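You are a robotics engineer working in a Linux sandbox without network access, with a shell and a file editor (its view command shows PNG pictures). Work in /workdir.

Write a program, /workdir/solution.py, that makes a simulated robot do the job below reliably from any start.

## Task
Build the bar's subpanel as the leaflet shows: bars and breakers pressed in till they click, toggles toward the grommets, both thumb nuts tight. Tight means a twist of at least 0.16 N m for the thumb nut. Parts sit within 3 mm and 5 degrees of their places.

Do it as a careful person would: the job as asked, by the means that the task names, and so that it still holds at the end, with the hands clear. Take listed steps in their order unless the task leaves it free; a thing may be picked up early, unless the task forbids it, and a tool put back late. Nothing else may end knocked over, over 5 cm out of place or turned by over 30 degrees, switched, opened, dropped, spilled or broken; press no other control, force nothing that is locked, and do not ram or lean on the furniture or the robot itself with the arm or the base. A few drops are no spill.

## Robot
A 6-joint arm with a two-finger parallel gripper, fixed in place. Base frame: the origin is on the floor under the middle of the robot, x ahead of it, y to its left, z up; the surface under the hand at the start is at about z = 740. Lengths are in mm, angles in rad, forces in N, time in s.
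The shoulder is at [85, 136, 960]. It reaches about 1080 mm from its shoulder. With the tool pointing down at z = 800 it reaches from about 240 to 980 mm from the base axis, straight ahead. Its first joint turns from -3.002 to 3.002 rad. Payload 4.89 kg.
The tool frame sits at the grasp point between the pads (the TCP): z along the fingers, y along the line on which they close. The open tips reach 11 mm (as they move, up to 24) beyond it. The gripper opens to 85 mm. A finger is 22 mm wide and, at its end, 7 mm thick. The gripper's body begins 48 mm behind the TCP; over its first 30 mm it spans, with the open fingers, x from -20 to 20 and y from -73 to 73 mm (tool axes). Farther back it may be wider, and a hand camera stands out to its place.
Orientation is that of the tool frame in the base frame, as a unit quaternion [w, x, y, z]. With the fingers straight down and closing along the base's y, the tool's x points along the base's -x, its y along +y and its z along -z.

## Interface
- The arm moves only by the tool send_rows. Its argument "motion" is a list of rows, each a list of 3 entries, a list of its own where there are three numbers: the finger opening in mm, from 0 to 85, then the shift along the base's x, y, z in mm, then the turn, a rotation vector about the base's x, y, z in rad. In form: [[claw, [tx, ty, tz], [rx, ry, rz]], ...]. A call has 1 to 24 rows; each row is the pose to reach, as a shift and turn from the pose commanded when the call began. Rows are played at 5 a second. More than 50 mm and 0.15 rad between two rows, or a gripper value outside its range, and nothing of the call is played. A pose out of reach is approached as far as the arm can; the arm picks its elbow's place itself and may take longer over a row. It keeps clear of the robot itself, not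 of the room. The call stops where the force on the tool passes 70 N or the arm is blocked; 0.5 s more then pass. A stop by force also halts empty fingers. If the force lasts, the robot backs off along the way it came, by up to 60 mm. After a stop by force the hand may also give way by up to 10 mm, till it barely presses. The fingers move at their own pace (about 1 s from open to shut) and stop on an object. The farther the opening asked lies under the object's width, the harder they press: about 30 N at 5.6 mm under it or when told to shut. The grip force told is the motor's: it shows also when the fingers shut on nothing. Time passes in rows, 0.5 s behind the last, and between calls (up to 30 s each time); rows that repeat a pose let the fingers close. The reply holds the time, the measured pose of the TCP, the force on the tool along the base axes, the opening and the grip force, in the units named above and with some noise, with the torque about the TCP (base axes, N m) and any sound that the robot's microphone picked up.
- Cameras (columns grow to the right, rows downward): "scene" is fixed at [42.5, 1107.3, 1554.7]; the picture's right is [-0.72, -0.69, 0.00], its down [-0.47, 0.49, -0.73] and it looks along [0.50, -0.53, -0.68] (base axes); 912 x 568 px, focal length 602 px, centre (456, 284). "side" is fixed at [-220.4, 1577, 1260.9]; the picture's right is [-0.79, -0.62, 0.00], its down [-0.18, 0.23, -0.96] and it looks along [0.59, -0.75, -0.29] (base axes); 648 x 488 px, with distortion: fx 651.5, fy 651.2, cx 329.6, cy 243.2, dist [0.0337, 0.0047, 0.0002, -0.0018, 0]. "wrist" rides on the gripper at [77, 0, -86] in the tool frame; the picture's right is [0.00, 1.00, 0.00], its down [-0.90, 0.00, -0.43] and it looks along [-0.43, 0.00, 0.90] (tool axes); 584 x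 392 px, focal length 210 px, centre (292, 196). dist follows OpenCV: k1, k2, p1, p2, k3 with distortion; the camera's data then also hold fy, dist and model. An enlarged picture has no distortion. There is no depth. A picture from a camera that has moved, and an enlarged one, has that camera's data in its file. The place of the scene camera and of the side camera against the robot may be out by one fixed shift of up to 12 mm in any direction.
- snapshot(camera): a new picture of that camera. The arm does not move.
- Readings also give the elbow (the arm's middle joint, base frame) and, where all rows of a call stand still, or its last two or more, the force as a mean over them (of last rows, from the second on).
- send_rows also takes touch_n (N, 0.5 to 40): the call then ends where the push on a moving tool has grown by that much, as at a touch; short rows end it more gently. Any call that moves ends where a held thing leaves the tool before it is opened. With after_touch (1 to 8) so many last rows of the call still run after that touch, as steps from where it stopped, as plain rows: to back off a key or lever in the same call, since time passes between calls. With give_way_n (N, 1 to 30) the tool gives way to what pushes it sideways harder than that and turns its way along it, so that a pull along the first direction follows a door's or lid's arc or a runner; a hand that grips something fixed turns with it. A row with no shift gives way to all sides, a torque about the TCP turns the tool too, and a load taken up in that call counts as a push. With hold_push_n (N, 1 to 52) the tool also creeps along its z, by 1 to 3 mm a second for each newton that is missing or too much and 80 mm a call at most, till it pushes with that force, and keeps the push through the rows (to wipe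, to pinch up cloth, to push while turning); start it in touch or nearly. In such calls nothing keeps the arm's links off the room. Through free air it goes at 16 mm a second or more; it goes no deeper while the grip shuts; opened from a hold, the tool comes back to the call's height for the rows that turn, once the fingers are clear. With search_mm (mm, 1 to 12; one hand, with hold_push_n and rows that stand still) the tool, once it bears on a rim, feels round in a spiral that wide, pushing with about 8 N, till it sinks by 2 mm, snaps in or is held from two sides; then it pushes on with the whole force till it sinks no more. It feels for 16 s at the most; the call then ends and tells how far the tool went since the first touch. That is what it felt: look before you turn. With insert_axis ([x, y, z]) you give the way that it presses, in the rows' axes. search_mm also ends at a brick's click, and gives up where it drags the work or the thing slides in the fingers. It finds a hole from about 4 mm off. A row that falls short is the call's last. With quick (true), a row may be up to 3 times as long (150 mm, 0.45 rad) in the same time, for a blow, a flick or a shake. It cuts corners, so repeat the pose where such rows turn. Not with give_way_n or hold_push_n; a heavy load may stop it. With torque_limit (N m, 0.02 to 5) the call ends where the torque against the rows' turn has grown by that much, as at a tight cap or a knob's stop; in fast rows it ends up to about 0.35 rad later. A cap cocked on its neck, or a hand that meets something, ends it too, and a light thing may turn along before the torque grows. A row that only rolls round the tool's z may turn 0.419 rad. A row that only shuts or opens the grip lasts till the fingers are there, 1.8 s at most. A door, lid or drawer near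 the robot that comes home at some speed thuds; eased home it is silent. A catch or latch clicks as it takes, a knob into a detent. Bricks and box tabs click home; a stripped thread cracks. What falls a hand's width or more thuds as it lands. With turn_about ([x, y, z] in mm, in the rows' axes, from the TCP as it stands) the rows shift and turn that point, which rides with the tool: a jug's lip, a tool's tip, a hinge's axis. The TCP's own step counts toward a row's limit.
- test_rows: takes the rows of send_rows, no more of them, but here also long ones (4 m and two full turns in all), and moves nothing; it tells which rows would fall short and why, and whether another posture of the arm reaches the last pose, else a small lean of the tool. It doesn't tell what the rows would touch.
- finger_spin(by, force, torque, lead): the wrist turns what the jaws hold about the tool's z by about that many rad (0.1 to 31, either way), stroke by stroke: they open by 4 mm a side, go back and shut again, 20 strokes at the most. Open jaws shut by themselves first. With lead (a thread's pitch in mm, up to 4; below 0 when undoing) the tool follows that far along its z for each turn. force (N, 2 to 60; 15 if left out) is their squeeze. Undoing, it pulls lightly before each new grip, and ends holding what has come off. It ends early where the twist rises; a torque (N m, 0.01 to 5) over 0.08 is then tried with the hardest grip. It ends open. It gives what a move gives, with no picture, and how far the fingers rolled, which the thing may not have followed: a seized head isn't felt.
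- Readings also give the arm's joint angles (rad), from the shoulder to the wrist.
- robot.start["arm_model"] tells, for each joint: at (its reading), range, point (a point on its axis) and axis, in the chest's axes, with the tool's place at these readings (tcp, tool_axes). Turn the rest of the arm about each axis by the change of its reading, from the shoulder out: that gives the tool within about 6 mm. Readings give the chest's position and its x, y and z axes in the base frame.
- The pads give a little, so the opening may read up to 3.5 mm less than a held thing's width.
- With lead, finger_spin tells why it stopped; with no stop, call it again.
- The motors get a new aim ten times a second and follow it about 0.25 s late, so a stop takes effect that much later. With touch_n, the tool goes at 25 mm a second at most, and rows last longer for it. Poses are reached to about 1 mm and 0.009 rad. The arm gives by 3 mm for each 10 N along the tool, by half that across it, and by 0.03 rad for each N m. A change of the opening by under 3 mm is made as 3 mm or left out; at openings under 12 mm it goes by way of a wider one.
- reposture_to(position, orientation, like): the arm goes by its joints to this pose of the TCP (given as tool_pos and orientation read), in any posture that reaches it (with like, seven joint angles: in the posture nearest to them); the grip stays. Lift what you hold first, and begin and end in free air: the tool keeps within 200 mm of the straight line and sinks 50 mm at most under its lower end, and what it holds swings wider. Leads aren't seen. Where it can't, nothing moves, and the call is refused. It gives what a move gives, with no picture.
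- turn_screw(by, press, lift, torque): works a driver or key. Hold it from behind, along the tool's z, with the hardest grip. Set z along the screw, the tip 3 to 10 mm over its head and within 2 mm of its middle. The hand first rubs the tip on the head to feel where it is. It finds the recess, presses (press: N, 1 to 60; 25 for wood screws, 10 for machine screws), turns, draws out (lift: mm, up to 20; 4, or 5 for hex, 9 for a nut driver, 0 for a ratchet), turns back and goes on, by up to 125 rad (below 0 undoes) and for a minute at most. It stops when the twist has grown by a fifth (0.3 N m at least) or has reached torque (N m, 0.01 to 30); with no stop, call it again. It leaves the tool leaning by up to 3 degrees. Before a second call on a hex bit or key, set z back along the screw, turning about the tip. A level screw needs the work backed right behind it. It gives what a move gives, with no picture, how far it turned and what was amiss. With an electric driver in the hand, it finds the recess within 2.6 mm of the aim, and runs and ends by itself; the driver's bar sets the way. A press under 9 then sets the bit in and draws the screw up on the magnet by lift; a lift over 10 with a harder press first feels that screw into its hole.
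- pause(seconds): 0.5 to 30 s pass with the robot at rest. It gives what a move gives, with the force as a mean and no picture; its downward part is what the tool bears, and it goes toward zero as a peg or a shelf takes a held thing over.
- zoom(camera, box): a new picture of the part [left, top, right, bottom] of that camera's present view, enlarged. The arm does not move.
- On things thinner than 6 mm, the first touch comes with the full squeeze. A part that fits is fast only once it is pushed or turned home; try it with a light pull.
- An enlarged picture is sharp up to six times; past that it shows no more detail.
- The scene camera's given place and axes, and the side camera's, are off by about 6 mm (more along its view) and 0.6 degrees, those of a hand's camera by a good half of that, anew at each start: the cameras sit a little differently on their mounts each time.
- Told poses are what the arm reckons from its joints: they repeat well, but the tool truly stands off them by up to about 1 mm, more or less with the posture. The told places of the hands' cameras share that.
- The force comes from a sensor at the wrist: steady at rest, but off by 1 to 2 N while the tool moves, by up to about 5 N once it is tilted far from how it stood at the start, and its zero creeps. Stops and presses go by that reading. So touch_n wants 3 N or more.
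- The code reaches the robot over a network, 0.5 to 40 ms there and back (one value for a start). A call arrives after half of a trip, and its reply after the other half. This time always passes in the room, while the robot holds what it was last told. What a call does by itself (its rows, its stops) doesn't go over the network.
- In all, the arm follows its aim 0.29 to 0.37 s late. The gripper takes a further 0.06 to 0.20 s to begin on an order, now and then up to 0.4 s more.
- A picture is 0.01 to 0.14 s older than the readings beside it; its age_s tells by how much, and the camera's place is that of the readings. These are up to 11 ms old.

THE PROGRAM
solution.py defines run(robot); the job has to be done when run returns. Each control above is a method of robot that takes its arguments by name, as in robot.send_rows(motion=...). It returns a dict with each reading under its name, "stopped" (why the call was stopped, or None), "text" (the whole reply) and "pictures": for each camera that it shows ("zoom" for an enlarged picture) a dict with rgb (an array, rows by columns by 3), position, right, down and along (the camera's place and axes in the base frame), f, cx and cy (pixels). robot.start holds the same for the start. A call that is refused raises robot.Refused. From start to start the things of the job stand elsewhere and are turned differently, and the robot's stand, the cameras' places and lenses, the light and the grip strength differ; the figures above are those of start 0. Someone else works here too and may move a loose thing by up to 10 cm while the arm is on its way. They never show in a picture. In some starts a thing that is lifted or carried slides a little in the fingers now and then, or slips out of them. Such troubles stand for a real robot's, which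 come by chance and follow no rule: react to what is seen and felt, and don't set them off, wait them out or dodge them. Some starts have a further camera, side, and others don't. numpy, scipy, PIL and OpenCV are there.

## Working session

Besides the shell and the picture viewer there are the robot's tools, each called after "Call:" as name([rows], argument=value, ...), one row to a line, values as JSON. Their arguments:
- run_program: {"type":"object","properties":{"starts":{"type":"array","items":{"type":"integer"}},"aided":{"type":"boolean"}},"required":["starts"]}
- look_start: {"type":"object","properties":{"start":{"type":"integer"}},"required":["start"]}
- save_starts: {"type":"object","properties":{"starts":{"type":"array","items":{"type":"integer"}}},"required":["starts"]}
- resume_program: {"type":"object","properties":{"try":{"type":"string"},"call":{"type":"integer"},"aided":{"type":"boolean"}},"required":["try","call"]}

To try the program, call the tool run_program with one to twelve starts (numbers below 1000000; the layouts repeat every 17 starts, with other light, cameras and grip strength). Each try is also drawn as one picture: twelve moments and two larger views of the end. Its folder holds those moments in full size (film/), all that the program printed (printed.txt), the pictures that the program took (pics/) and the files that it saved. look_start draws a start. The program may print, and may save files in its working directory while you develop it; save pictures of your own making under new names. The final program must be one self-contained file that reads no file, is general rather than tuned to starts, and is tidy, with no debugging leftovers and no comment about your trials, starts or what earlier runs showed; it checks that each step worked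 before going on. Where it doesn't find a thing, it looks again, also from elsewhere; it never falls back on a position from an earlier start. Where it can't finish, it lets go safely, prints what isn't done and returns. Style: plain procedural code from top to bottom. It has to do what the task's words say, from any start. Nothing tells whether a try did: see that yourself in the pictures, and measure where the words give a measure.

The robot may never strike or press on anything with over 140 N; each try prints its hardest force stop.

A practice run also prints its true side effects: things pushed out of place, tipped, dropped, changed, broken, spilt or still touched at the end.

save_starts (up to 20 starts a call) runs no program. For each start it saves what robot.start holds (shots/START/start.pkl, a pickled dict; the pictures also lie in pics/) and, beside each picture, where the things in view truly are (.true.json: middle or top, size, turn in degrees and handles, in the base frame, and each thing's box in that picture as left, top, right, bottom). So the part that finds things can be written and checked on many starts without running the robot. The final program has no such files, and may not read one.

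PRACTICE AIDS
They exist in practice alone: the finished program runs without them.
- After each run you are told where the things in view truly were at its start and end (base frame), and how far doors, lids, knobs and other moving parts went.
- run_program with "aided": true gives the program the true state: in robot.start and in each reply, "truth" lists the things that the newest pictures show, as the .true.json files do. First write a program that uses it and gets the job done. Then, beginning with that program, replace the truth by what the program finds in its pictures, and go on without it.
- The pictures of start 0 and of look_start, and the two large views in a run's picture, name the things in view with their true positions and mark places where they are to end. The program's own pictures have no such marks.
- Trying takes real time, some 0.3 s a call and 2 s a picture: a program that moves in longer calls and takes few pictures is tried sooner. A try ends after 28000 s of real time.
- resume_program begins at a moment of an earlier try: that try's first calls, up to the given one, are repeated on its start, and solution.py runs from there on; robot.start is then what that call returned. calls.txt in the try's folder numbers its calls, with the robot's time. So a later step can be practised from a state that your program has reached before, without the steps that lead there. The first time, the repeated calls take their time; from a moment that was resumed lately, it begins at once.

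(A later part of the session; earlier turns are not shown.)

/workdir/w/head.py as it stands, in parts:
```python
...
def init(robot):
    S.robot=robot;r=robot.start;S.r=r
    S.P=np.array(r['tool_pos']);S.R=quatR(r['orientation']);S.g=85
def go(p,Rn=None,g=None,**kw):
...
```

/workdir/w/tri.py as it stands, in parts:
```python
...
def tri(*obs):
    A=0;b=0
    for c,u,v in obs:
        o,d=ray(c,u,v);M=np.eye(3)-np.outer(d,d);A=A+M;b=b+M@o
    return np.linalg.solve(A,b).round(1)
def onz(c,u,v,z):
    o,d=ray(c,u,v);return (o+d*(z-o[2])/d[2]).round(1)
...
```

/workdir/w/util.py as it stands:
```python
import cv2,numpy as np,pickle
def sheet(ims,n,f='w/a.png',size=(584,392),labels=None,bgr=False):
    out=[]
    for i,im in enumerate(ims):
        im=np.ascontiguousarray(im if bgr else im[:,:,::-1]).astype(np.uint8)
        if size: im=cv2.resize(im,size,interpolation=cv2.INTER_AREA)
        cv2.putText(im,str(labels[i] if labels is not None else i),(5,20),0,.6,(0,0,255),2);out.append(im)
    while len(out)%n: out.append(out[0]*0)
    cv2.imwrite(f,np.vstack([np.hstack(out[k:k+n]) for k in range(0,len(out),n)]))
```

```bash
mkdir -p /workdir/src; cd /workdir; cat > src/a_geom.py <<'EOF'
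# ---------------------------------------------------------------- frames


def rot(axis, degrees):
    return Rotation.from_euler(axis, degrees, degrees=True).as_matrix()


def frame(R=None, p=(0, 0, 0)):
    T = np.eye(4)
    if R is not None:
        T[:3, :3] = R
    T[:3, 3] = p
    return T


def inv(T):
    return frame(T[:3, :3].T, -T[:3, :3].T @ T[:3, 3])


def apply(T, points):
    return np.asarray(points, float) @ T[:3, :3].T + T[:3, 3]


def shifted(T, by):
    return frame(T[:3, :3], T[:3, 3] + by)


def nudged(T, step):
    """T moved in its own axes by a shift and a rotation vector."""
    return T @ frame(Rotation.from_rotvec(step[3:]).as_matrix(), step[:3])


def turn_of(R):
    return Rotation.from_matrix(R[:3, :3]).as_rotvec()


def angle_between(A, B):
    return np.degrees(np.linalg.norm(turn_of(A[:3, :3].T @ B[:3, :3])))


def unit(v):
    return v / (np.linalg.norm(v, axis=-1, keepdims=True) + 1e-12)


def heading(v):
    return np.degrees(np.arctan2(v[1], v[0]))
EOF
cat > src/c_edges.py <<'EOF'
# ---------------------------------------------------------------- fitting shapes to pictures


def cast(solids, eye, rays):
    """The first hit of each ray: its distance, the solid's number (-1 for none) and the normal."""
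    origin = eye - solids[:, :3]
    half, round_axis = solids[:, 3:6], solids[:, 6].astype(int)
    rays = np.where(np.abs(rays) < 1e-9, 1e-9, rays)
    mid, span = -origin / rays[:, None], half / np.abs(rays[:, None])
    near, far = mid - span, mid + span
    for m in np.flatnonzero(round_axis >= 0):
        cross = [k for k in range(3) if k != round_axis[m]]
        o, d = origin[m, cross], rays[:, cross]
        a, b = (d * d).sum(1), d @ o
        disc = b * b - a * (o @ o - half[m, cross[0]] ** 2)
        root = np.sqrt(np.maximum(disc, 0))
        near[:, m, cross] = np.where(disc > 0, (-b - root) / a, 1e9)[:, None]
        far[:, m, cross] = ((-b + root) / a)[:, None]
    enter = near.max(2)
    enter[(enter > far.min(2)) | (enter < 0)] = 1e9
    which = enter.argmin(1)
    rows = np.arange(len(rays))
    depth, face = enter[rows, which], near[rows, which].argmax(1)
    normal = np.zeros_like(rays)
    normal[rows, face] = -np.sign(rays[rows, face])
    curved = (round_axis[which] >= 0) & (face != round_axis[which]) & (depth < 1e9)
    radial = origin[which[curved]] + rays[curved] * depth[curved, None]
    radial[np.arange(len(radial)), round_axis[which[curved]]] = 0
    normal[curved] = unit(radial)
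    return depth, np.where(depth < 1e9, which, -1), normal


def outline(solids, eye, step):
    """Points along the solids' edges and round sides, with their directions and solids."""
    points, tangents, owners = [], [], []
    axes = np.eye(3)
    for m, solid in enumerate(solids):
        centre, half, round_axis = solid[:3], solid[3:6], int(solid[6])
        local = eye - centre
        for k in range(3) if round_axis < 0 else [round_axis]:
            i, j = (k + 1) % 3, (k + 2) % 3
            if round_axis < 0:
                offsets = [a * half[i] * axes[i] + b * half[j] * axes[j] for a in (-1, 1) for b in (-1, 1)
                           if a * local[i] > half[i] or b * local[j] > half[j]]
            else:
                toward = np.arctan2(local[j], local[i])
                spread = np.arccos(min(1, half[i] / (np.hypot(local[i], local[j]) + 1e-9)))
                offsets = [half[i] * (np.cos(a) * axes[i] + np.sin(a) * axes[j])
                           for a in (toward - spread, toward + spread)]
                a = np.linspace(0, 2 * np.pi, max(8, int(6.3 * half[i] / step)), endpoint=False)[:, None] + 0.2
                for end in (-1, 1) if half[k] > 0.3 else (np.sign(local[k]),):
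                    points.append(centre + end * half[k] * axes[k] + half[i] * (np.cos(a) * axes[i] + np.sin(a) * axes[j]))
                    tangents.append(np.cos(a) * axes[j] - np.sin(a) * axes[i])
                    owners += [m] * len(a)
            if half[k] < 2.1:
                continue
            count = max(1, int(2 * (half[k] - 1) / step))
            run = ((np.arange(count) + 0.5) / count * 2 - 1)[:, None] * (half[k] - 1) * axes[k]
            for offset in offsets:
                points.append(centre + offset + run)
                tangents.append(np.tile(axes[k], (count, 1)))
                owners += [m] * count
    return np.vstack(points), np.vstack(tangents), np.array(owners)


def seen_edges(solids, eye, up, step):
    """The edge points that show from eye, with the step in brightness expected across each."""
    points, tangents, owners = outline(solids, eye, step)
    reach = np.linalg.norm(points - eye, axis=1)
    across = unit(np.cross(points - eye, tangents))
    sides = [cast(solids, eye, unit(points + s * 0.35 * across - eye)) for s in (-1, 1)]
    (d0, m0, n0), (d1, m1, n1) = sides
    paint = [np.where(m < 0, NOTHING, solids[m, 7]).astype(int) for m in (m0, m1)]
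    differs = (paint[0] != paint[1]) | ((n0 * n1).sum(1) < 0.7) | (np.abs(d0 - d1) > 4)
    keep = differs & (np.minimum(d0, d1) > reach - 2.5) & ((m0 == owners) | (m1 == owners))
    shade = [BRIGHTNESS[p] * np.where(p == NOTHING, 1, 0.6 + 0.4 * (n @ up)) for p, n in zip(paint, (n0, n1))]
    return points[keep], tangents[keep], owners[keep], (shade[1] - shade[0])[keep], (np.maximum(d0, d1) > 1e8)[keep]


def project(view, points):
    local = apply(inv(view["pose"]), points)
    return local[..., :2] / np.maximum(local[..., 2:], 1e-3) * view["f"] + view["centre"]


def sample(image, pixels):
    flat = pixels.reshape(-1, pixels.shape[-2], 2).astype(np.float32)
    values = cv2.remap(image, flat, None, cv2.INTER_LINEAR, borderMode=cv2.BORDER_REPLICATE)
    return values.reshape(pixels.shape[:-1] + image.shape[2:])


def in_picture(view, pixels, margin=3):
    height, width = view["tone"].shape[:2]
    return ((pixels > margin) & (pixels < [width - 1 - margin, height - 1 - margin])).all(-1)


def match_edges(view, points, tangents, contrast, window):
    """Looks across each edge point, window mm to either side, for the picture's edge.

    Gives the edge's pixel, its normal, its strength and the pixels per mm there.
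    """
    pixels = project(view, points)
    along = unit(project(view, points + 0.5 * tangents) - pixels)
    normal = np.stack([-along[:, 1], along[:, 0]], 1)
    scale = view["f"] / np.maximum(apply(inv(view["pose"]), points)[:, 2], 1)
    count = int(np.clip(2 * window * np.median(scale), 4, 90))
    steps = np.arange(-count - 2, count + 3) * 0.5
    line = pixels[:, None] + steps[:, None] * normal[:, None]
    profile = sum(sample(view["tone"], line + s * along[:, None]) for s in (-1.5, 0, 1.5)) / 3
    slope = profile[:, 2:] - profile[:, :-2]
    grey = slope.mean(2)
    strength = np.sqrt(grey ** 2 + 2 * ((slope - grey[..., None]) ** 2).mean(2))
    against = (np.abs(contrast) > 0.15)[:, None] & (grey * contrast[:, None] < 0)
    strength = strength * np.where(against, 0.3, 1)
    inner = strength[:, 1:-1]
    peaks = np.where((inner >= strength[:, :-2]) & (inner >= strength[:, 2:]), inner, 0)
    best = (np.sqrt(peaks) * np.exp(-0.6 * (steps[2:-2] / steps[-3]) ** 2)).argmax(1)
    rows = np.arange(len(points))
    a, b, c = (strength[rows, best + k] for k in range(3))
    offset = steps[2:-2][best] + 0.25 * np.clip((a - c) / np.minimum(a - 2 * b + c, -1e-6), -1, 1)
    return pixels + offset[:, None] * normal, normal, peaks[rows, best] * in_picture(view, pixels), scale
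EOF
cat > w/geo.py <<'EOF'
import sys;sys.path.insert(0,'w')
from util import *
from scipy.spatial.transform import Rotation
from scipy.optimize import least_squares
NOTHING,BLACK,GREY,RED,BLUE,YELLOW,WHITE,ORANGE,BRASS,SILVER,COPPER,DARK=range(12)
BRIGHTNESS=np.array([.9,.2,.55,.5,.45,.75,.95,.5,.8,.9,.75,.3])
exec(open('src/a_geom.py').read());exec(open('src/c_edges.py').read())
def mkview(c):
    tone=cv2.GaussianBlur(np.sqrt(c['rgb'].astype(np.float32)/255+.02),(0,0),.8)
    R=np.stack([c['right'],c['down'],c['along']],1);u,s,vt=np.linalg.svd(R)
    T=frame(u@vt,c['position'])
    return dict(pose=T,told=T,f=c['f'],centre=np.array([c['cx'],c['cy']])-.5,tone=tone,rgb=c['rgb'])
def B(x0,x1,y0,y1,z0,z1,m,ax=-1): return [(x0+x1)/2,(y0+y1)/2,(z0+z1)/2,abs(x1-x0)/2,abs(y1-y0)/2,abs(z1-z0)/2,ax,m]
def C(c,r,h,ax,m):
    hh=[r,r,r];hh[ax]=h;return [*c,*hh,ax,m]
class NS:
    def __init__(s,d): s.__dict__.update(d)
def box(d):
    p=NS(d);S=[B(-p.L,p.L,p.W-p.t,p.W,0,p.H,GREY),B(-p.L,p.L,-p.W,p.W,0,3,DARK),B(-p.n0,p.n0,-p.W,-p.W+p.t,0,p.H,GREY),B(-p.L,p.L,-p.W,-p.W+p.t,0,p.nz,GREY),
      B(-p.pl,p.pl,-p.ri,p.ri,0,p.pz,BLACK),B(-p.cl,p.cl,p.sy-p.cw,p.sy+p.cw,0,p.cz,COPPER)]
    for s in(-1,1):
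        S+=[B(s*(p.L-p.t),s*p.L,-p.W,p.W,0,p.H,GREY),B(s*p.n1,s*p.L,-p.W,-p.W+p.t,0,p.H,GREY),B(s*(p.ux-p.po),s*(p.ux+p.po),-p.po,p.po,0,p.poz,GREY),C([s*p.ux,0,(p.uz+50)/2],p.ur,(p.uz-50)/2,2,SILVER),
          B(s*(p.hx-p.hl),s*(p.hx+p.hl),p.hy-p.hw,p.hy+p.hw,0,p.hz,BLACK),B(-p.pl,p.pl,s*p.ri,s*p.ro,0,p.rz,BLACK)]
        S+=[C([s*p.hx+k*p.gx,p.hy,(p.gz+20)/2],p.gr,(p.gz-20)/2,2,BLACK) for k in(-1,1)]
    S+=[B(k*p.pitch-p.st,k*p.pitch+p.st,p.sy-p.sl,p.sy+p.sl,0,p.sz,ORANGE) for k in range(-3,4)]
    return np.array(S)
BOX0=dict(L=118,W=80,t=3,H=54,n0=36.5,n1=63,nz=28,pl=91,ri=37.5,ro=40,rz=15,pz=11,cl=89,sy=20,cw=10,cz=11.5,ux=104,po=9,poz=54,uz=68,ur=3,hx=50,hl=30,hy=60,hw=8,hz=32,gx=19,gz=39,gr=2,pitch=25.4,st=1,sl=7,sz=19.5)
def draw(v,solids,T,step=1.5,col=(0,255,0),im=None):
    im=v['rgb'].copy() if im is None else im
    P=seen_edges(solids,apply(inv(T),v['pose'][:3,3]),T[2,:3],step)[0]
    for u in project(v,apply(T,P)): cv2.circle(im,tuple(np.round(u*16).astype(int).tolist()),6,col,-1,cv2.LINE_AA,4)
    return im
def shapefit(fn,d,T,views,cam,windows,free=None,fitcam=False,step=3,psig=(5,5,5,.1,.1,.1),vsig=.3):
    d=dict(d);keys=list(free if free is not None else d);nv=len(views);dv=np.zeros((nv,3))
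    for win in windows:
        sol=fn(d);obs=[]
        for i,v in enumerate(views):
            v['pose']=shifted(nudged(v['told'],cam),dv[i])
            P,Tn,ow,con,sil=seen_edges(sol,apply(inv(T),v['pose'][:3,3]),T[2,:3],step)
            px,n,st,sc=match_edges(v,apply(T,P),Tn@T[:3,:3].T,con,win)
            k=st>.008
            obs.append((ow[k],((P-sol[ow,:3])/sol[ow,3:6])[k],px[k],n[k],np.minimum(st[k]/.04,1),sc[k]))
        x0=np.r_[np.zeros(6),cam,[d[k] for k in keys],dv.ravel()]
        def res(x):
            s=fn({**d,**dict(zip(keys,x[12:]))});Tx=nudged(T,x[:6]);out=[]
            dd=x[12+len(keys):].reshape(-1,3)
            for v,(ow,lo,px,n,w,sc),e in zip(views,obs,dd):
                vv=dict(v,pose=shifted(nudged(v['told'],x[6:12]),e))
                out.append(((project(vv,apply(Tx,s[ow,:3]+lo*s[ow,3:6]))-px)*n).sum(1)/sc)
            return np.concatenate(out)
        w=np.concatenate([o[4] for o in obs]);r=res(x0)
        J=np.stack([(res(x0+1e-4*e)-r)/1e-4 for e in np.eye(len(x0))],1)
        pri=1/np.r_[psig,np.array([3,3,3,.01,.01,.01])*(1 if fitcam else 1e-5),np.ones(len(keys))*.7,np.ones(3*nv)*vsig]**2
        ref=np.r_[np.zeros(12+len(keys)),dv.ravel()];dx=np.zeros(len(x0))
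        for it in range(8):
            e=r+J@dx;W=w/(1+(e/(win*.3))**2)**2/.5**2
            dx=-np.linalg.solve(J.T@(J*W[:,None])+np.diag(pri),J.T@(W*r)+pri*ref)
        x=x0+dx;T=nudged(T,x[:6]);cam=x[6:12];d.update(zip(keys,x[12:]));dv=x[12+len(keys):].reshape(-1,3)
    for i,v in enumerate(views): v['pose']=shifted(nudged(v['told'],cam),dv[i])
    print('med',np.median(np.abs(e)).round(3),'p',T[:3,3].round(2),Rotation.from_matrix(T[:3,:3]).as_euler('ZYX',True).round(2),'cam',cam[:3].round(2),np.degrees(cam[3:]).round(2),'dv',dv.std(0).round(2))
    print({k:round(float(v),2) for k,v in d.items()})
    return d,T,cam
P=pickle.load(open('runs/005_start0/pics.pkl','rb'))
Q=pickle.load(open('runs/004_start0/pics.pkl','rb'))
if __name__=='__main__':
    V=[mkview(p[1]) for p in P[:28]]
    T=frame(rot('z',-90),[612,627,740]);cam=np.zeros(6)
    d,T,cam=shapefit(box,BOX0,T,V[::4],cam,[6,5,4,3,2],free=[],fitcam=True,vsig=.01,step=5)
    d,T,cam=shapefit(box,d,T,V[::4],cam,[3,2,2,1.5,1],fitcam=True,vsig=.05)
    d,T,cam=shapefit(box,d,T,V,cam,[2,1.5,1,1,.7,.7,.5],fitcam=True,vsig=.05,step=2)
    pickle.dump((d,T,cam),open('w/box.pkl','wb'))
    sheet([draw(V[i],box(d),T) for i in (0,4,16,13,18,7)],3)
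EOF
time python3 w/geo.py
```

```text
med 0.37 p [612.29 624.51 740.59] [-89.72  -0.25  -0.37] cam [-1.14  0.98  1.7 ] [ 0.04  0.18 -0.39] dv [0. 0. 0.]
{'L': 118.0, 'W': 80.0, 't': 3.0, 'H': 54.0, 'n0': 36.5, 'n1': 63.0, 'nz': 28.0, 'pl': 91.0, 'ri': 37.5, 'ro': 40.0, 'rz': 15.0, 'pz': 11.0, 'cl': 89.0, 'sy': 20.0, 'cw': 10.0, 'cz': 11.5, 'ux': 104.0, 'po': 9.0, 'poz': 54.0, 'uz': 68.0, 'ur': 3.0, 'hx': 50.0, 'hl': 30.0, 'hy': 60.0, 'hw': 8.0, 'hz': 32.0, 'gx': 19.0, 'gz': 39.0, 'gr': 2.0, 'pitch': 25.4, 'st': 1.0, 'sl': 7.0, 'sz': 19.5}
med 0.122 p [612.43 624.42 740.49] [-89.77  -0.1   -0.29] cam [-1.22  1.71  1.91] [ 0.17  0.17 -0.33] dv [0.05 0.04 0.04]
{'L': 117.47, 'W': 79.75, 't': 2.89, 'H': 54.48, 'n0': 37.59, 'n1': 62.06, 'nz': 28.56, 'pl': 91.33, 'ri': 37.84, 'ro': 40.34, 'rz': 17.71, 'pz': 9.94, 'cl': 87.91, 'sy': 20.02, 'cw': 10.15, 'cz': 11.2, 'ux': 103.54, 'po': 8.78, 'poz': 54.32, 'uz': 67.8, 'ur': 1.68, 'hx': 49.85, 'hl': 29.59, 'hy': 59.97, 'hw': 7.57, 'hz': 32.59, 'gx': 18.94, 'gz': 38.25, 'gr': 2.08, 'pitch': 25.24, 'st': 0.01, 'sl': 7.13, 'sz': 20.94}
med 0.109 p [612.48 624.36 740.51] [-89.78  -0.11  -0.26] cam [-1.13  1.59  2.48] [ 0.17  0.16 -0.32] dv [0.03 0.01 0.01]
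{'L': 117.29, 'W': 79.6, 't': 2.87, 'H': 54.34, 'n0': 37.41, 'n1': 62.04, 'nz': 28.39, 'pl': 91.12, 'ri': 37.81, 'ro': 40.27, 'rz': 17.56, 'pz': 10.07, 'cl': 87.73, 'sy': 19.95, 'cw': 10.12, 'cz': 11.16, 'ux': 103.33, 'po': 8.8, 'poz': 54.26, 'uz': 67.62, 'ur': 1.66, 'hx': 49.89, 'hl': 29.7, 'hy': 59.87, 'hw': 7.53, 'hz': 32.5, 'gx': 18.98, 'gz': 39.3, 'gr': 2.05, 'pitch': 25.25, 'st': 0.01, 'sl': 7.15, 'sz': 20.87}
real	0m12.246s
user	0m14.318s
sys	0m0.451s
```

View /workdir/w/a.png

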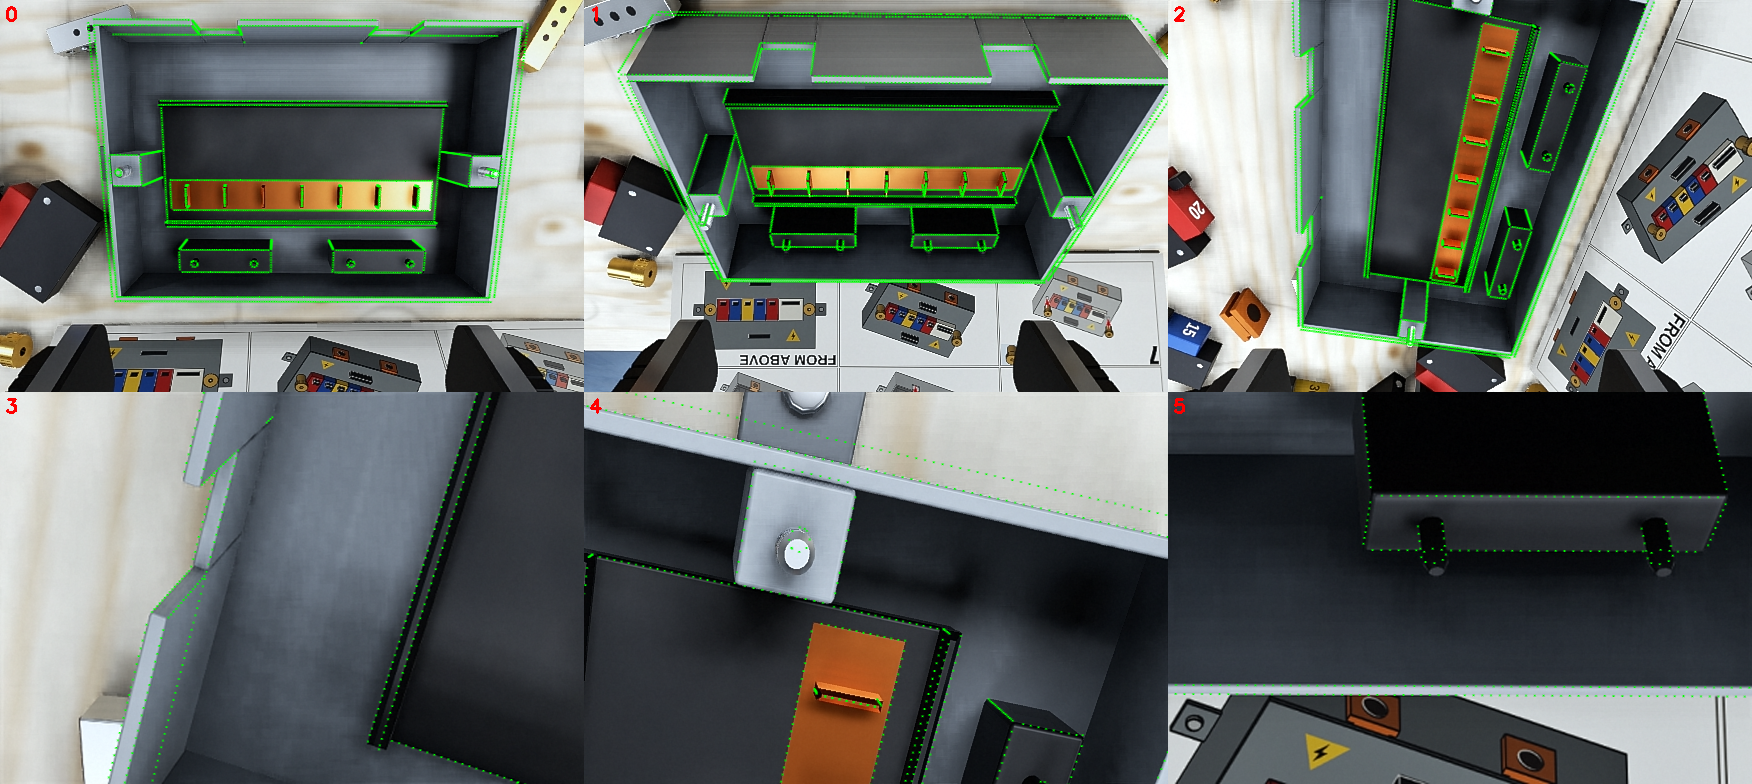

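```bash
cd /workdir; cat > w/geo2.py <<'EOF'
from geo import *
d,T,cam=pickle.load(open('w/box.pkl','rb'))
V=[mkview(p[1]) for p in P[:28]]
d.update(L=115,W=80,gz=42,ur=3,st=1,uz=68,t=3)
fr=[k for k in d if k not in('L','st','ur','gr')]
d,T,cam=shapefit(box,d,T,V,cam,[1.5,1,1,.7,.7,.5],free=fr,fitcam=True,vsig=.1,step=2)
pickle.dump((d,T,cam),open('w/box2.pkl','wb'))
def brk(d):
    p=NS(d)
    return np.array([B(-p.w,p.w,-p.l,p.l,0,p.h,BLACK),B(-p.cw,p.cw,-p.cl,p.cl,p.h-1,p.ch,RED),B(-p.tw,p.tw,p.ty-p.tl,p.ty+p.tl,p.ch-1,p.th,BLACK)]+
      [C([0,y,z],p.r,p.w+.1,0,SILVER) for y,z in((p.y1,p.z1),(p.y2,p.z2))])
def bar(d):
    p=NS(d)
    return np.array([B(-p.l,p.l,-p.w,p.w,0,p.h,BRASS)]+[C([k*p.dx,0,p.dz],p.r,p.w+.05,1,BLACK) for k in(-1,0,1)]+[C([k*p.dx,0,(p.sh+10)/2],p.sr,(p.sh-10)/2,2,BRASS) for k in(-1,0,1)]+[C([k*p.gx,0,p.h/2],p.gr,p.h/2+.05,2,BLACK) for k in(-1,1)])
def nut(d):
    p=NS(d)
    return np.array([C([0,0,p.h1/2],p.r1,p.h1/2,2,BRASS),C([0,0,(p.h1+p.h)/2],p.r2,(p.h-p.h1)/2,2,BRASS),C([0,0,p.h/2],p.r,p.h/2+.05,2,BLACK)])
def grom(d):
    p=NS(d)
    return np.array([B(-p.l,p.l,s*p.g,s*p.w,0,p.h,ORANGE) for s in(-1,1)]+[B(-p.cl,p.cl,-p.g,p.g,p.cb,p.ch,ORANGE),C([0,0,p.dz],p.r,p.w+.05,1,BLACK)])
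def cover(d):
    p=NS(d)
    return np.array([B(-p.L,p.L,s*p.ww,s*p.W,0,3,GREY) for s in(-1,1)]+[B(s*p.wl,s*p.L,-p.ww,p.ww,0,3,GREY) for s in(-1,1)]+[B(-p.hl,p.hl,s*(p.hy-p.hw),s*(p.hy+p.hw),2,p.hz,BLACK) for s in(-1,1)]+[C([s*p.ux,0,1.5],p.r,1.55,2,BLACK) for s in(-1,1)])
ims=[]
def go(fn,d0,T,idx,w,**k):
    V=[mkview(Q[i][1]) for i in idx]
    d,T,_=shapefit(fn,d0,T,V,cam,w,free=[],step=1.5,vsig=.05)
    d,T,_=shapefit(fn,d,T,V,cam,[2,1.5,1.5,1,1,.7,.5],step=1,vsig=.2)
    ims.extend(draw(v,fn(d),T,step=1.2 if fn!=cover else 4) for v in V[1::2])
def F(x,z,p): x=unit(np.array(x,float));z=np.array(z,float);z=unit(z-x*(x@z));return frame(np.stack([x,np.cross(z,x),z],1),p)
b0=dict(w=12,l=36,h=41.5,cw=11.5,cl=22,ch=58,tw=5,ty=-11,tl=3.5,th=68,r=2.3,y1=-29,z1=7,y2=29,z2=34)
T=F([0,0,1],[.84,.545,0],[397,541,752]);print(T[:3,1])
if T[1,1]>0: T=T@frame(rot('z',180))
go(brk,b0,T,range(6,10),[4,3,2,2])
c=np.array([634,387,765.]);T=pickle.load(open('w/box.pkl','rb'))[1]
import tri
a,b,c2=[tri.onz(Q[13][1],u-1752,v-392,790) for u,v in((1872,633),(2069,757),(2161,667))]
T=F([0,0,1],c2-b,(a+b)/2-[0,0,25])
if T[:3,1]@(b-a)<0: T=T@frame(rot('z',180))
go(brk,dict(b0,w=24.7,cw=24.2,tw=18),T,range(10,14),[4,3,2,2])
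T=F([-.89,.457,0],[.47,.88,0],[522.5,775.4,746.5])
go(bar,dict(l=27,w=6.5,h=14.5,dx=9,dz=7,r=2.1,sh=17,sr=3,gx=19,gr=2.6),T,range(14,18),[3,2,2])
go(nut,dict(r1=9,r2=12,h1=22,h=33,r=3.3),F([0,1,0],[-.99,0,.14],[502,716,749]),range(22,26),[6,5,4,3,2,2])
go(grom,dict(l=16,g=2.4,w=8,h=29.5,cl=11.7,cb=4,ch=29,dz=16,r=8.5),frame(rot('z',111),[436,711,740]),range(26,30),[3,3,2,2])
go(cover,dict(L=115,W=80,ww=23.5,wl=90,hl=21,hy=54,hw=4,hz=21,ux=103.5,r=4.5),frame(rot('z',-3),[513,905,752]),range(30,34),[5,4,3,2])
sheet(ims,4,size=(480,322))
EOF
time python3 w/geo2.py
```

```text
med 0.093 p [612.55 624.57 740.06] [-8.982e+01 -8.000e-02 -1.600e-01] cam [-1.18  1.94  0.8 ] [ 0.17  0.16 -0.26] dv [0.07 0.06 0.07]
{'L': 115.0, 'W': 79.98, 't': 2.88, 'H': 55.06, 'n0': 37.72, 'n1': 62.4, 'nz': 29.05, 'pl': 91.52, 'ri': 38.02, 'ro': 40.49, 'rz': 17.95, 'pz': 10.66, 'cl': 88.17, 'sy': 20.03, 'cw': 10.17, 'cz': 11.59, 'ux': 104.14, 'po': 8.89, 'poz': 54.83, 'uz': 68.62, 'ur': 3.0, 'hx': 50.07, 'hl': 29.81, 'hy': 60.11, 'hw': 7.53, 'hz': 33.15, 'gx': 19.07, 'gz': 42.47, 'gr': 2.05, 'pitch': 25.43, 'st': 1.0, 'sl': 6.86, 'sz': 22.92}
[ 0.54428609 -0.83889967  0.        ]
med 0.262 p [397.42 540.46 751.63] [174.04 -89.74  39.67] cam [-1.18  1.94  0.8 ] [ 0.17  0.16 -0.26] dv [0.05 0.02 0.03]
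{'w': 12.0, 'l': 36.0, 'h': 41.5, 'cw': 11.5, 'cl': 22.0, 'ch': 58.0, 'tw': 5.0, 'ty': -11.0, 'tl': 3.5, 'th': 68.0, 'r': 2.3, 'y1': -29.0, 'z1': 7.0, 'y2': 29.0, 'z2': 34.0}
med 0.043 p [397.15 540.44 751.69] [ 61.4  -89.72 152.31] cam [-1.18  1.94  0.8 ] [ 0.17  0.16 -0.26] dv [0.09 0.13 0.06]
{'w': 11.96, 'l': 35.84, 'h': 42.29, 'cw': 12.07, 'cl': 21.64, 'ch': 58.1, 'tw': 6.3, 'ty': -11.52, 'tl': 2.2, 'th': 68.02, 'r': 2.21, 'y1': -28.03, 'z1': 7.6, 'y2': 28.21, 'z2': 33.7}
med 0.217 p [612.73 358.98 764.77] [  49.8   -89.68 -174.76] cam [-1.18  1.94  0.8 ] [ 0.17  0.16 -0.26] dv [0.05 0.04 0.01]
{'w': 24.7, 'l': 36.0, 'h': 41.5, 'cw': 24.2, 'cl': 22.0, 'ch': 58.0, 'tw': 18.0, 'ty': -11.0, 'tl': 3.5, 'th': 68.0, 'r': 2.3, 'y1': -29.0, 'z1': 7.0, 'y2': 29.0, 'z2': 34.0}
med 0.049 p [612.66 358.88 764.49] [  32.97  -89.79 -157.87] cam [-1.18  1.94  0.8 ] [ 0.17  0.16 -0.26] dv [0.07 0.09 0.05]
{'w': 24.85, 'l': 35.83, 'h': 42.26, 'cw': 24.55, 'cl': 21.78, 'ch': 58.36, 'tw': 19.19, 'ty': -13.16, 'tl': 3.78, 'th': 67.78, 'r': 2.22, 'y1': -28.06, 'z1': 7.69, 'y2': 28.03, 'z2': 33.75}
med 0.156 p [522.4  773.51 745.7 ] [152.84  -0.16  91.05] cam [-1.18  1.94  0.8 ] [ 0.17  0.16 -0.26] dv [0.01 0.03 0.01]
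{'l': 27.0, 'w': 6.5, 'h': 14.5, 'dx': 9.0, 'dz': 7.0, 'r': 2.1, 'sh': 17.0, 'sr': 3.0, 'gx': 19.0, 'gr': 2.6}
med 0.053 p [522.37 773.58 745.79] [ 1.5271e+02 -1.4000e-01  9.1860e+01] cam [-1.18  1.94  0.8 ] [ 0.17  0.16 -0.26] dv [0.09 0.06 0.03]
{'l': 26.69, 'w': 6.78, 'h': 14.22, 'dx': 9.01, 'dz': 6.52, 'r': 2.09, 'sh': 16.47, 'sr': 3.52, 'gx': 19.05, 'gr': 2.52}
med 0.501 p [498.79 721.54 749.07] [104.62  -2.76 -78.32] cam [-1.18  1.94  0.8 ] [ 0.17  0.16 -0.26] dv [0.01 0.   0.  ]
{'r1': 9.0, 'r2': 12.0, 'h1': 22.0, 'h': 33.0, 'r': 3.3}
med 0.128 p [498.74 722.09 749.23] [108.3   -3.5  -78.97] cam [-1.18  1.94  0.8 ] [ 0.17  0.16 -0.26] dv [0.04 0.01 0.01]
{'r1': 8.78, 'r2': 10.8, 'h1': 22.16, 'h': 33.61, 'r': 4.87}
med 0.223 p [434.49 710.07 739.74] [110.84   0.91  -0.61] cam [-1.18  1.94  0.8 ] [ 0.17  0.16 -0.26] dv [0.03 0.03 0.02]
{'l': 16.0, 'g': 2.4, 'w': 8.0, 'h': 29.5, 'cl': 11.7, 'cb': 4.0, 'ch': 29.0, 'dz': 16.0, 'r': 8.5}
med 0.048 p [434.13 710.83 739.72] [1.1159e+02 6.0000e-02 1.6000e-01] cam [-1.18  1.94  0.8 ] [ 0.17  0.16 -0.26] dv [0.06 0.06 0.04]
{'l': 15.47, 'g': 2.32, 'w': 7.82, 'h': 28.74, 'cl': 11.15, 'cb': 3.38, 'ch': 28.95, 'dz': 15.21, 'r': 8.02}
med 0.246 p [511.64 906.18 750.9 ] [-2.41  0.21 -0.24] cam [-1.18  1.94  0.8 ] [ 0.17  0.16 -0.26] dv [0.04 0.15 0.16]
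{'L': 115.0, 'W': 80.0, 'ww': 23.5, 'wl': 90.0, 'hl': 21.0, 'hy': 54.0, 'hw': 4.0, 'hz': 21.0, 'ux': 103.5, 'r': 4.5}
med 0.108 p [511.52 905.99 751.14] [-2.45  0.12 -0.1 ] cam [-1.18  1.94  0.8 ] [ 0.17  0.16 -0.26] dv [0.07 0.09 0.36]
{'L': 114.79, 'W': 79.84, 'ww': 23.17, 'wl': 89.7, 'hl': 21.15, 'hy': 53.97, 'hw': 3.4, 'hz': 20.51, 'ux': 101.99, 'r': 3.81}
real	0m10.949s
user	0m13.526s
sys	0m0.371s
```

View /workdir/w/a.png

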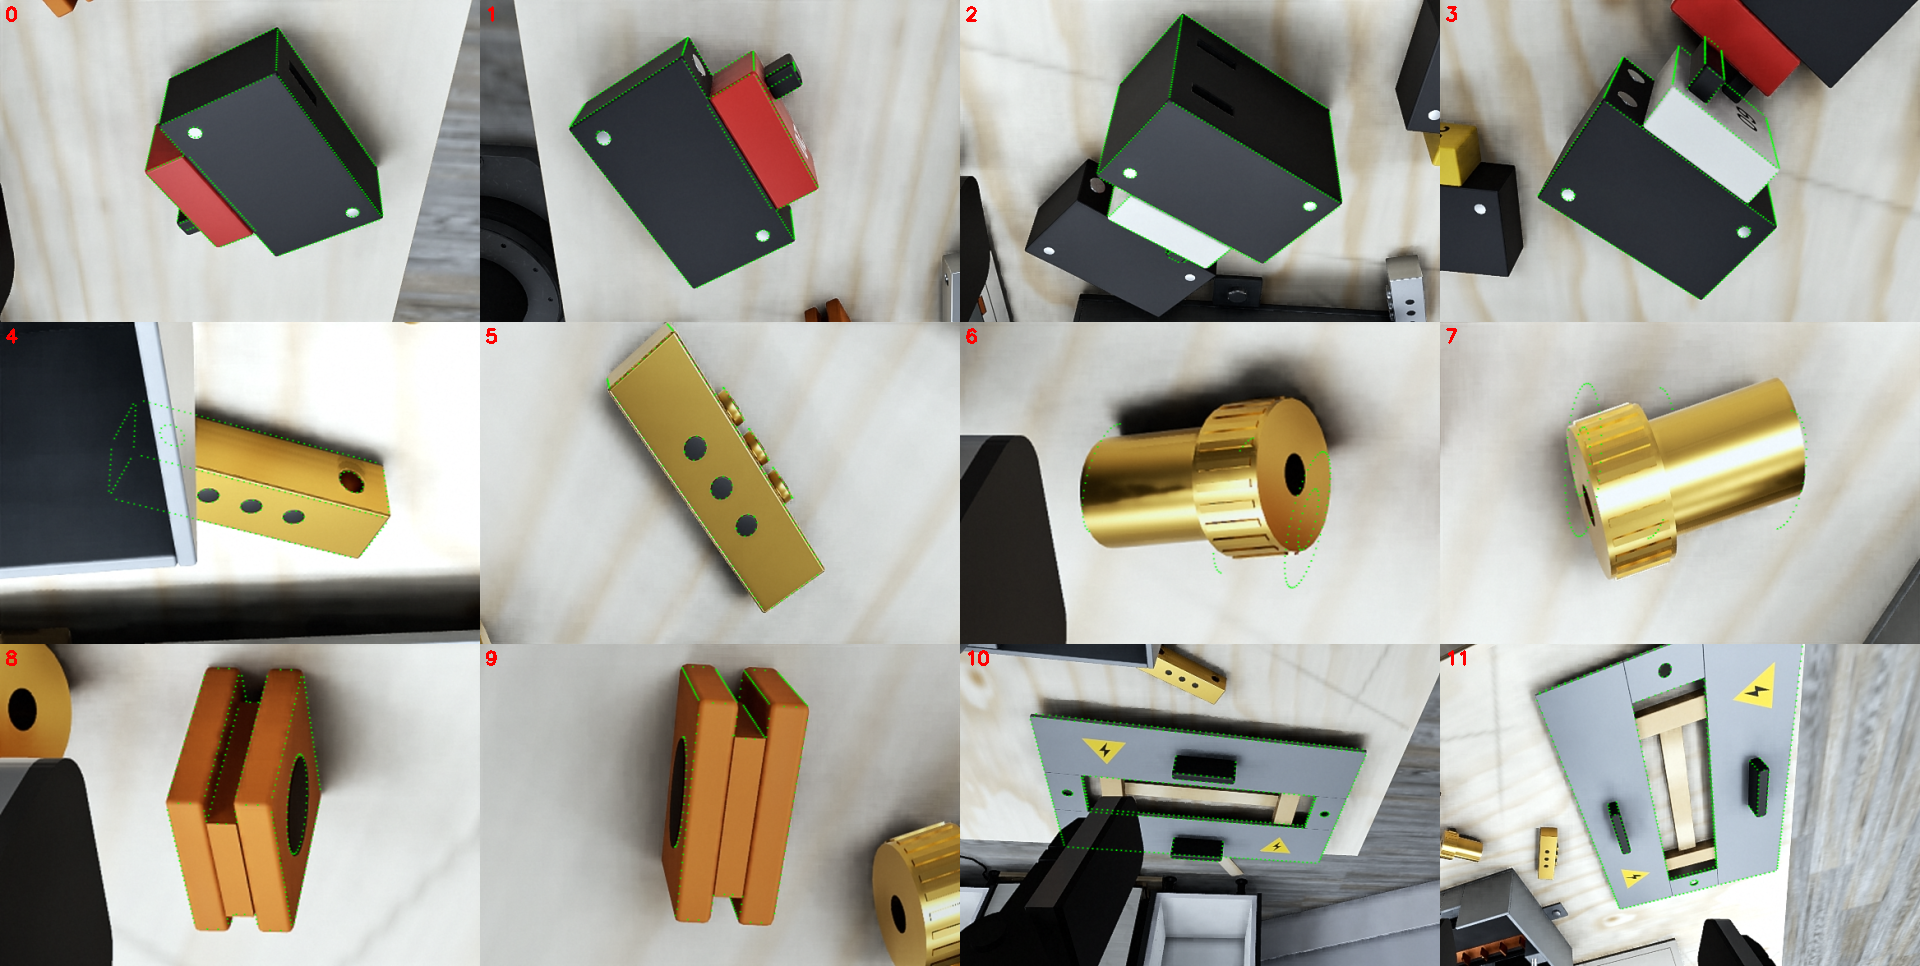

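```bash
cd /workdir; cat > w/geo3.py <<'EOF'
from geo import *
import re
src=open('w/geo2.py').read();exec(src[src.index('def brk'):src.index('ims=[]')]);exec(re.search(r'def F.*',src).group(0))
d,T,cam=pickle.load(open('w/box2.pkl','rb'))
import tri
print(tri.tri((Q[22][1],301,85),(Q[23][1],991-584,186),(Q[24][1],1443-1168,112)))
V=[mkview(Q[i][1]) for i in range(22,26)]
d0=dict(r1=9,r2=12,h1=22,h=33,r=3.3)
d,T,_=shapefit(nut,d0,F([0,1,0],[-.99,0,.14],[500.5,715.5,748.7]),V,cam,[2,2,1.5,1.5,1],free=[],step=1,vsig=.05)
d,T,_=shapefit(nut,d,T,V,cam,[1.5,1,1,.7,.5],step=1,vsig=.1)
ims=[draw(v,nut(d),T,1) for v in V[:2]]
def quatR(q): return Rotation.from_quat([q[1],q[2],q[3],q[0]]).as_matrix()
for i in (31,33):
    c=P[i][1];r=P[i][2];Tt=frame(quatR(r['orientation']),r['tool_pos']);v=mkview(c)
    im=cv2.resize(c['rgb'],None,fx=2,fy=2,interpolation=cv2.INTER_CUBIC);im=(255*(im/255)**.5).astype(np.uint8)
    for p,col in [([0,s*46,11],(255,0,0)) for s in(-1,1)]+[([77,0,-86],(0,255,0))]+[([0,0,-z],(0,0,255)) for z in(0,50,100,150)]+[([-x,0,-z],(255,0,255)) for z in(100,130) for x in (50,100)]:
        u=project(v,apply(Tt,p))*2+.5;cv2.circle(im,tuple(u.astype(int).tolist()),4,col,-1)
    ims.append(im[:520,480:1168] if i==31 else im[:520,480:1168])
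sheet(ims,2,size=(688,520))
# leaflet corners from the wide views
a,b,c=P[28][1],P[29][1],P[30][1]
sheet([a['rgb'],b['rgb'],P[42][1]['rgb'][60:452,100:684]],3,'w/b.png')
EOF
time python3 w/geo3.py
```

```text
[471.7 706.8 750.5]
med 0.347 p [499.93 718.12 748.14] [ 95.5   -0.97 -79.1 ] cam [-1.18  1.94  0.8 ] [ 0.17  0.16 -0.26] dv [0. 0. 0.]
{'r1': 9.0, 'r2': 12.0, 'h1': 22.0, 'h': 33.0, 'r': 3.3}
med 0.162 p [499.53 719.41 747.94] [ 97.74  -1.43 -77.42] cam [-1.18  1.94  0.8 ] [ 0.17  0.16 -0.26] dv [0. 0. 0.]
{'r1': 9.02, 'r2': 11.45, 'h1': 22.06, 'h': 33.32, 'r': 3.17}
real	0m0.951s
user	0m0.876s
sys	0m0.203s
```

View /workdir/w/a.png

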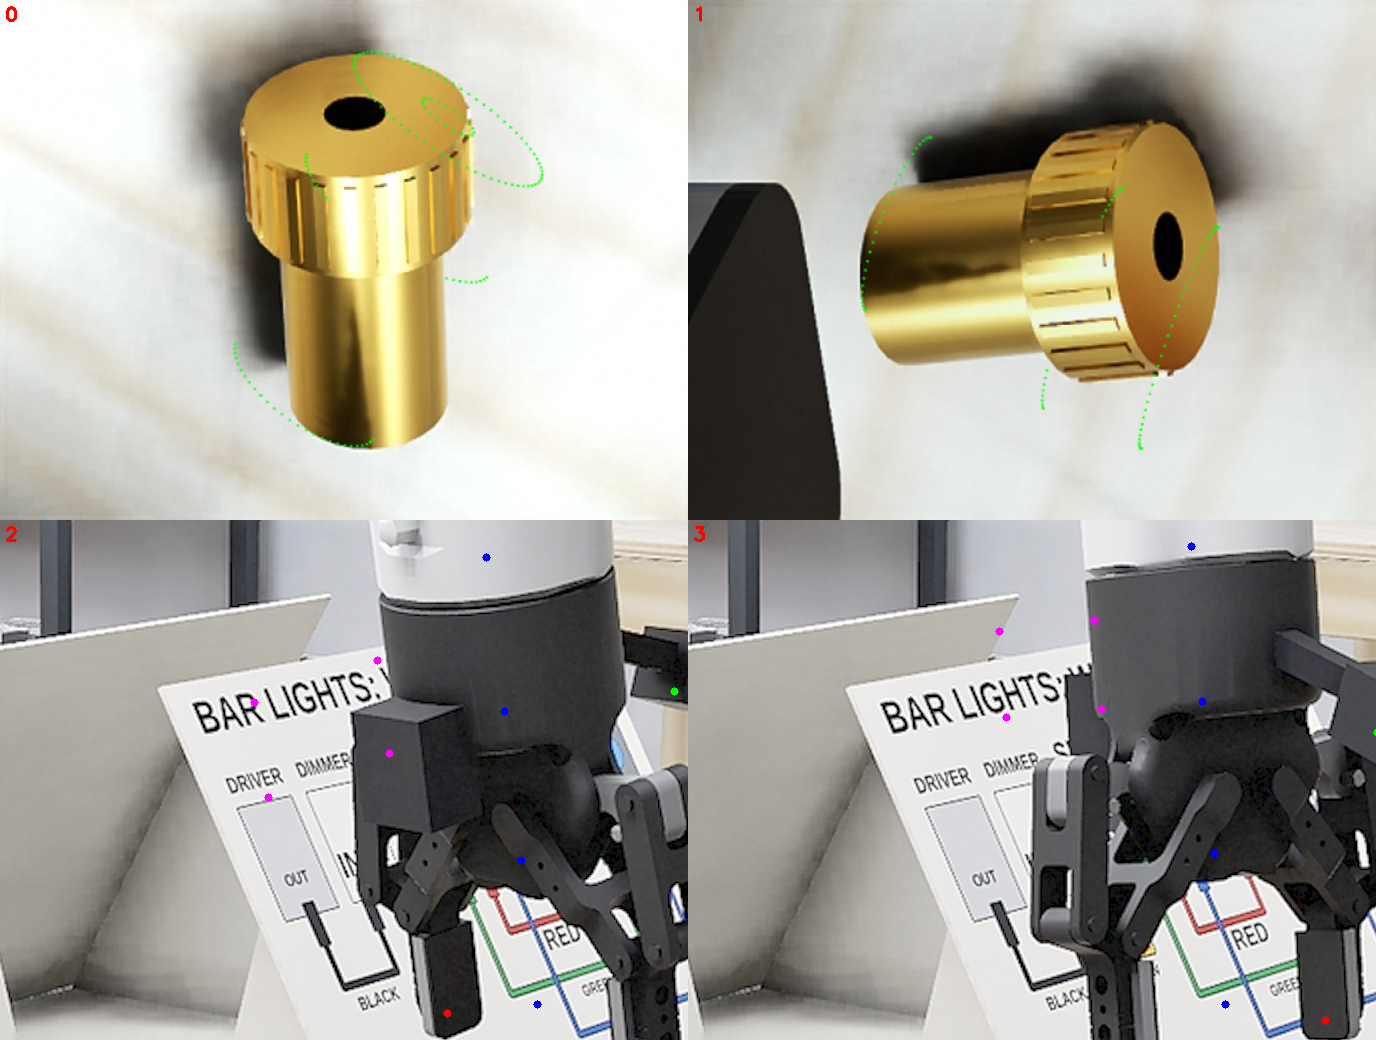

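View /workdir/w/b.png

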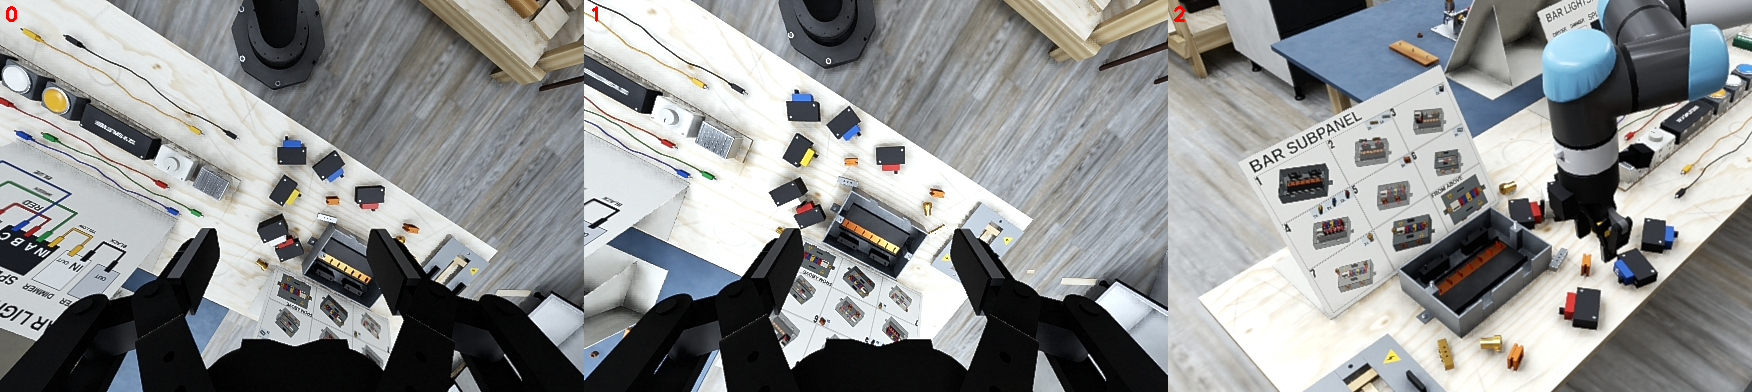

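```bash
cd /workdir; sed -i 's/np.minimum(d0, d1) > reach - 2.5)/np.minimum(d0, d1) > reach - np.where(solids[owners, 6] < 0, 2.5, 4))/' src/c_edges.py
grep -ho '{"name": "\(subpanel leaflet\|cover rest\|wiring chart\)"[^}]*}' shots/*/pics/*.true.json | sort -u | head -4
cat > w/geo4.py <<'EOF'
from geo import *
import re,tri
src=open('w/geo2.py').read();exec(src[src.index('def brk'):src.index('ims=[]')]);exec(re.search(r'def F.*',src).group(0))
d,T,cam=pickle.load(open('w/box2.pkl','rb'))
V=[mkview(Q[i][1]) for i in range(22,26)]
d0=dict(r1=9,r2=12,h1=22,h=33,r=3.3)
z=unit(np.array([-.87,-.47,.14]))
d,T,_=shapefit(nut,d0,F([0,1,0],z,np.array([470.5,707,753])-33*z),V,cam,[4,3,2,2,1.5,1.5,1],free=[],step=1,vsig=.05)
d,T,_=shapefit(nut,d,T,V,cam,[1.5,1,1,.7,.5],step=1,vsig=.1)
print(T[:3,2])
ims=[draw(v,nut(d),T,1) for v in V[:3]]
V=[mkview(Q[i][1]) for i in range(30,34)]
d,T,_=shapefit(cover,dict(L=115,W=80,ww=23.5,wl=90,hl=21,hy=54,hw=3.5,hz=21,ux=104,r=4),frame(rot('z',-2.45),[511.5,906,751.1]),V,cam,[1.5,1,1,.7],step=1,vsig=.3)
# leaflet
import json
def load(f):
    c={k:np.array(v) if isinstance(v,list) else v for k,v in json.load(open(f+'.json')).items()};c['rgb']=cv2.imread(f+'.png')[:,:,::-1].copy();return c
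sc=load('runs/002_start0/pics/001_zoom')
bl,br=tri.onz(sc,387,566,741),tri.onz(sc,755,317,741);print(bl,br,np.linalg.norm(bl-br))
import glob
W=[load(f[:-4]) for f in sorted(glob.glob('runs/003_start0/pics/*_wrist.png'))[1:]]
ims+=[w['rgb'] for w in W]
sheet(ims,3)
EOF
python3 w/geo4.py
```

```text
{"name": "cover rest", "centre": [419.0, -556.0, 746.0], "size": [140.0, 156.0, 12.0], "yaw": 37.0, "tilt": 0, "foot_top_z": [740.0, 752.0], "box": [166, 263, 257, 295]}
{"name": "cover rest", "centre": [419.0, -556.0, 746.0], "size": [140.0, 156.0, 12.0], "yaw": 37.0, "tilt": 0, "foot_top_z": [740.0, 752.0], "box": [238, 198, 308, 250]}
{"name": "cover rest", "centre": [419.0, -556.0, 746.0], "size": [140.0, 156.0, 12.0], "yaw": 37.0, "tilt": 0, "foot_top_z": [740.0, 752.0], "box": [297, 420, 397, 515]}
{"name": "subpanel leaflet", "centre": [408.0, -160.0, 873.0], "size": [420.0, 193.0, 265.0], "yaw": 45.0, "tilt": 0, "foot_top_z": [740.0, 1005.0], "box": [160, 68, 438, 370]}
med 0.363 p [498.15 725.39 747.5 ] [ 99.72  -1.5  -82.63] cam [-1.18  1.94  0.8 ] [ 0.17  0.16 -0.26] dv [0. 0. 0.]
{'r1': 9.0, 'r2': 12.0, 'h1': 22.0, 'h': 33.0, 'r': 3.3}
med 0.175 p [498.09 725.21 747.69] [ 98.59  -1.36 -82.7 ] cam [-1.18  1.94  0.8 ] [ 0.17  0.16 -0.26] dv [0. 0. 0.]
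{'r1': 8.84, 'r2': 12.24, 'h1': 21.84, 'h': 32.79, 'r': 2.86}
[-0.98033269 -0.15110326  0.12694734]
med 0.104 p [511.56 906.01 751.07] [-2.47  0.09 -0.11] cam [-1.18  1.94  0.8 ] [ 0.17  0.16 -0.26] dv [0.12 0.09 0.48]
{'L': 114.81, 'W': 79.89, 'ww': 23.2, 'wl': 89.71, 'hl': 21.17, 'hy': 53.98, 'hw': 3.41, 'hz': 20.53, 'ux': 101.98, 'r': 3.81}
[718.3 870.2 741. ] [719.7 466.6 741. ] 403.60242813937583
```

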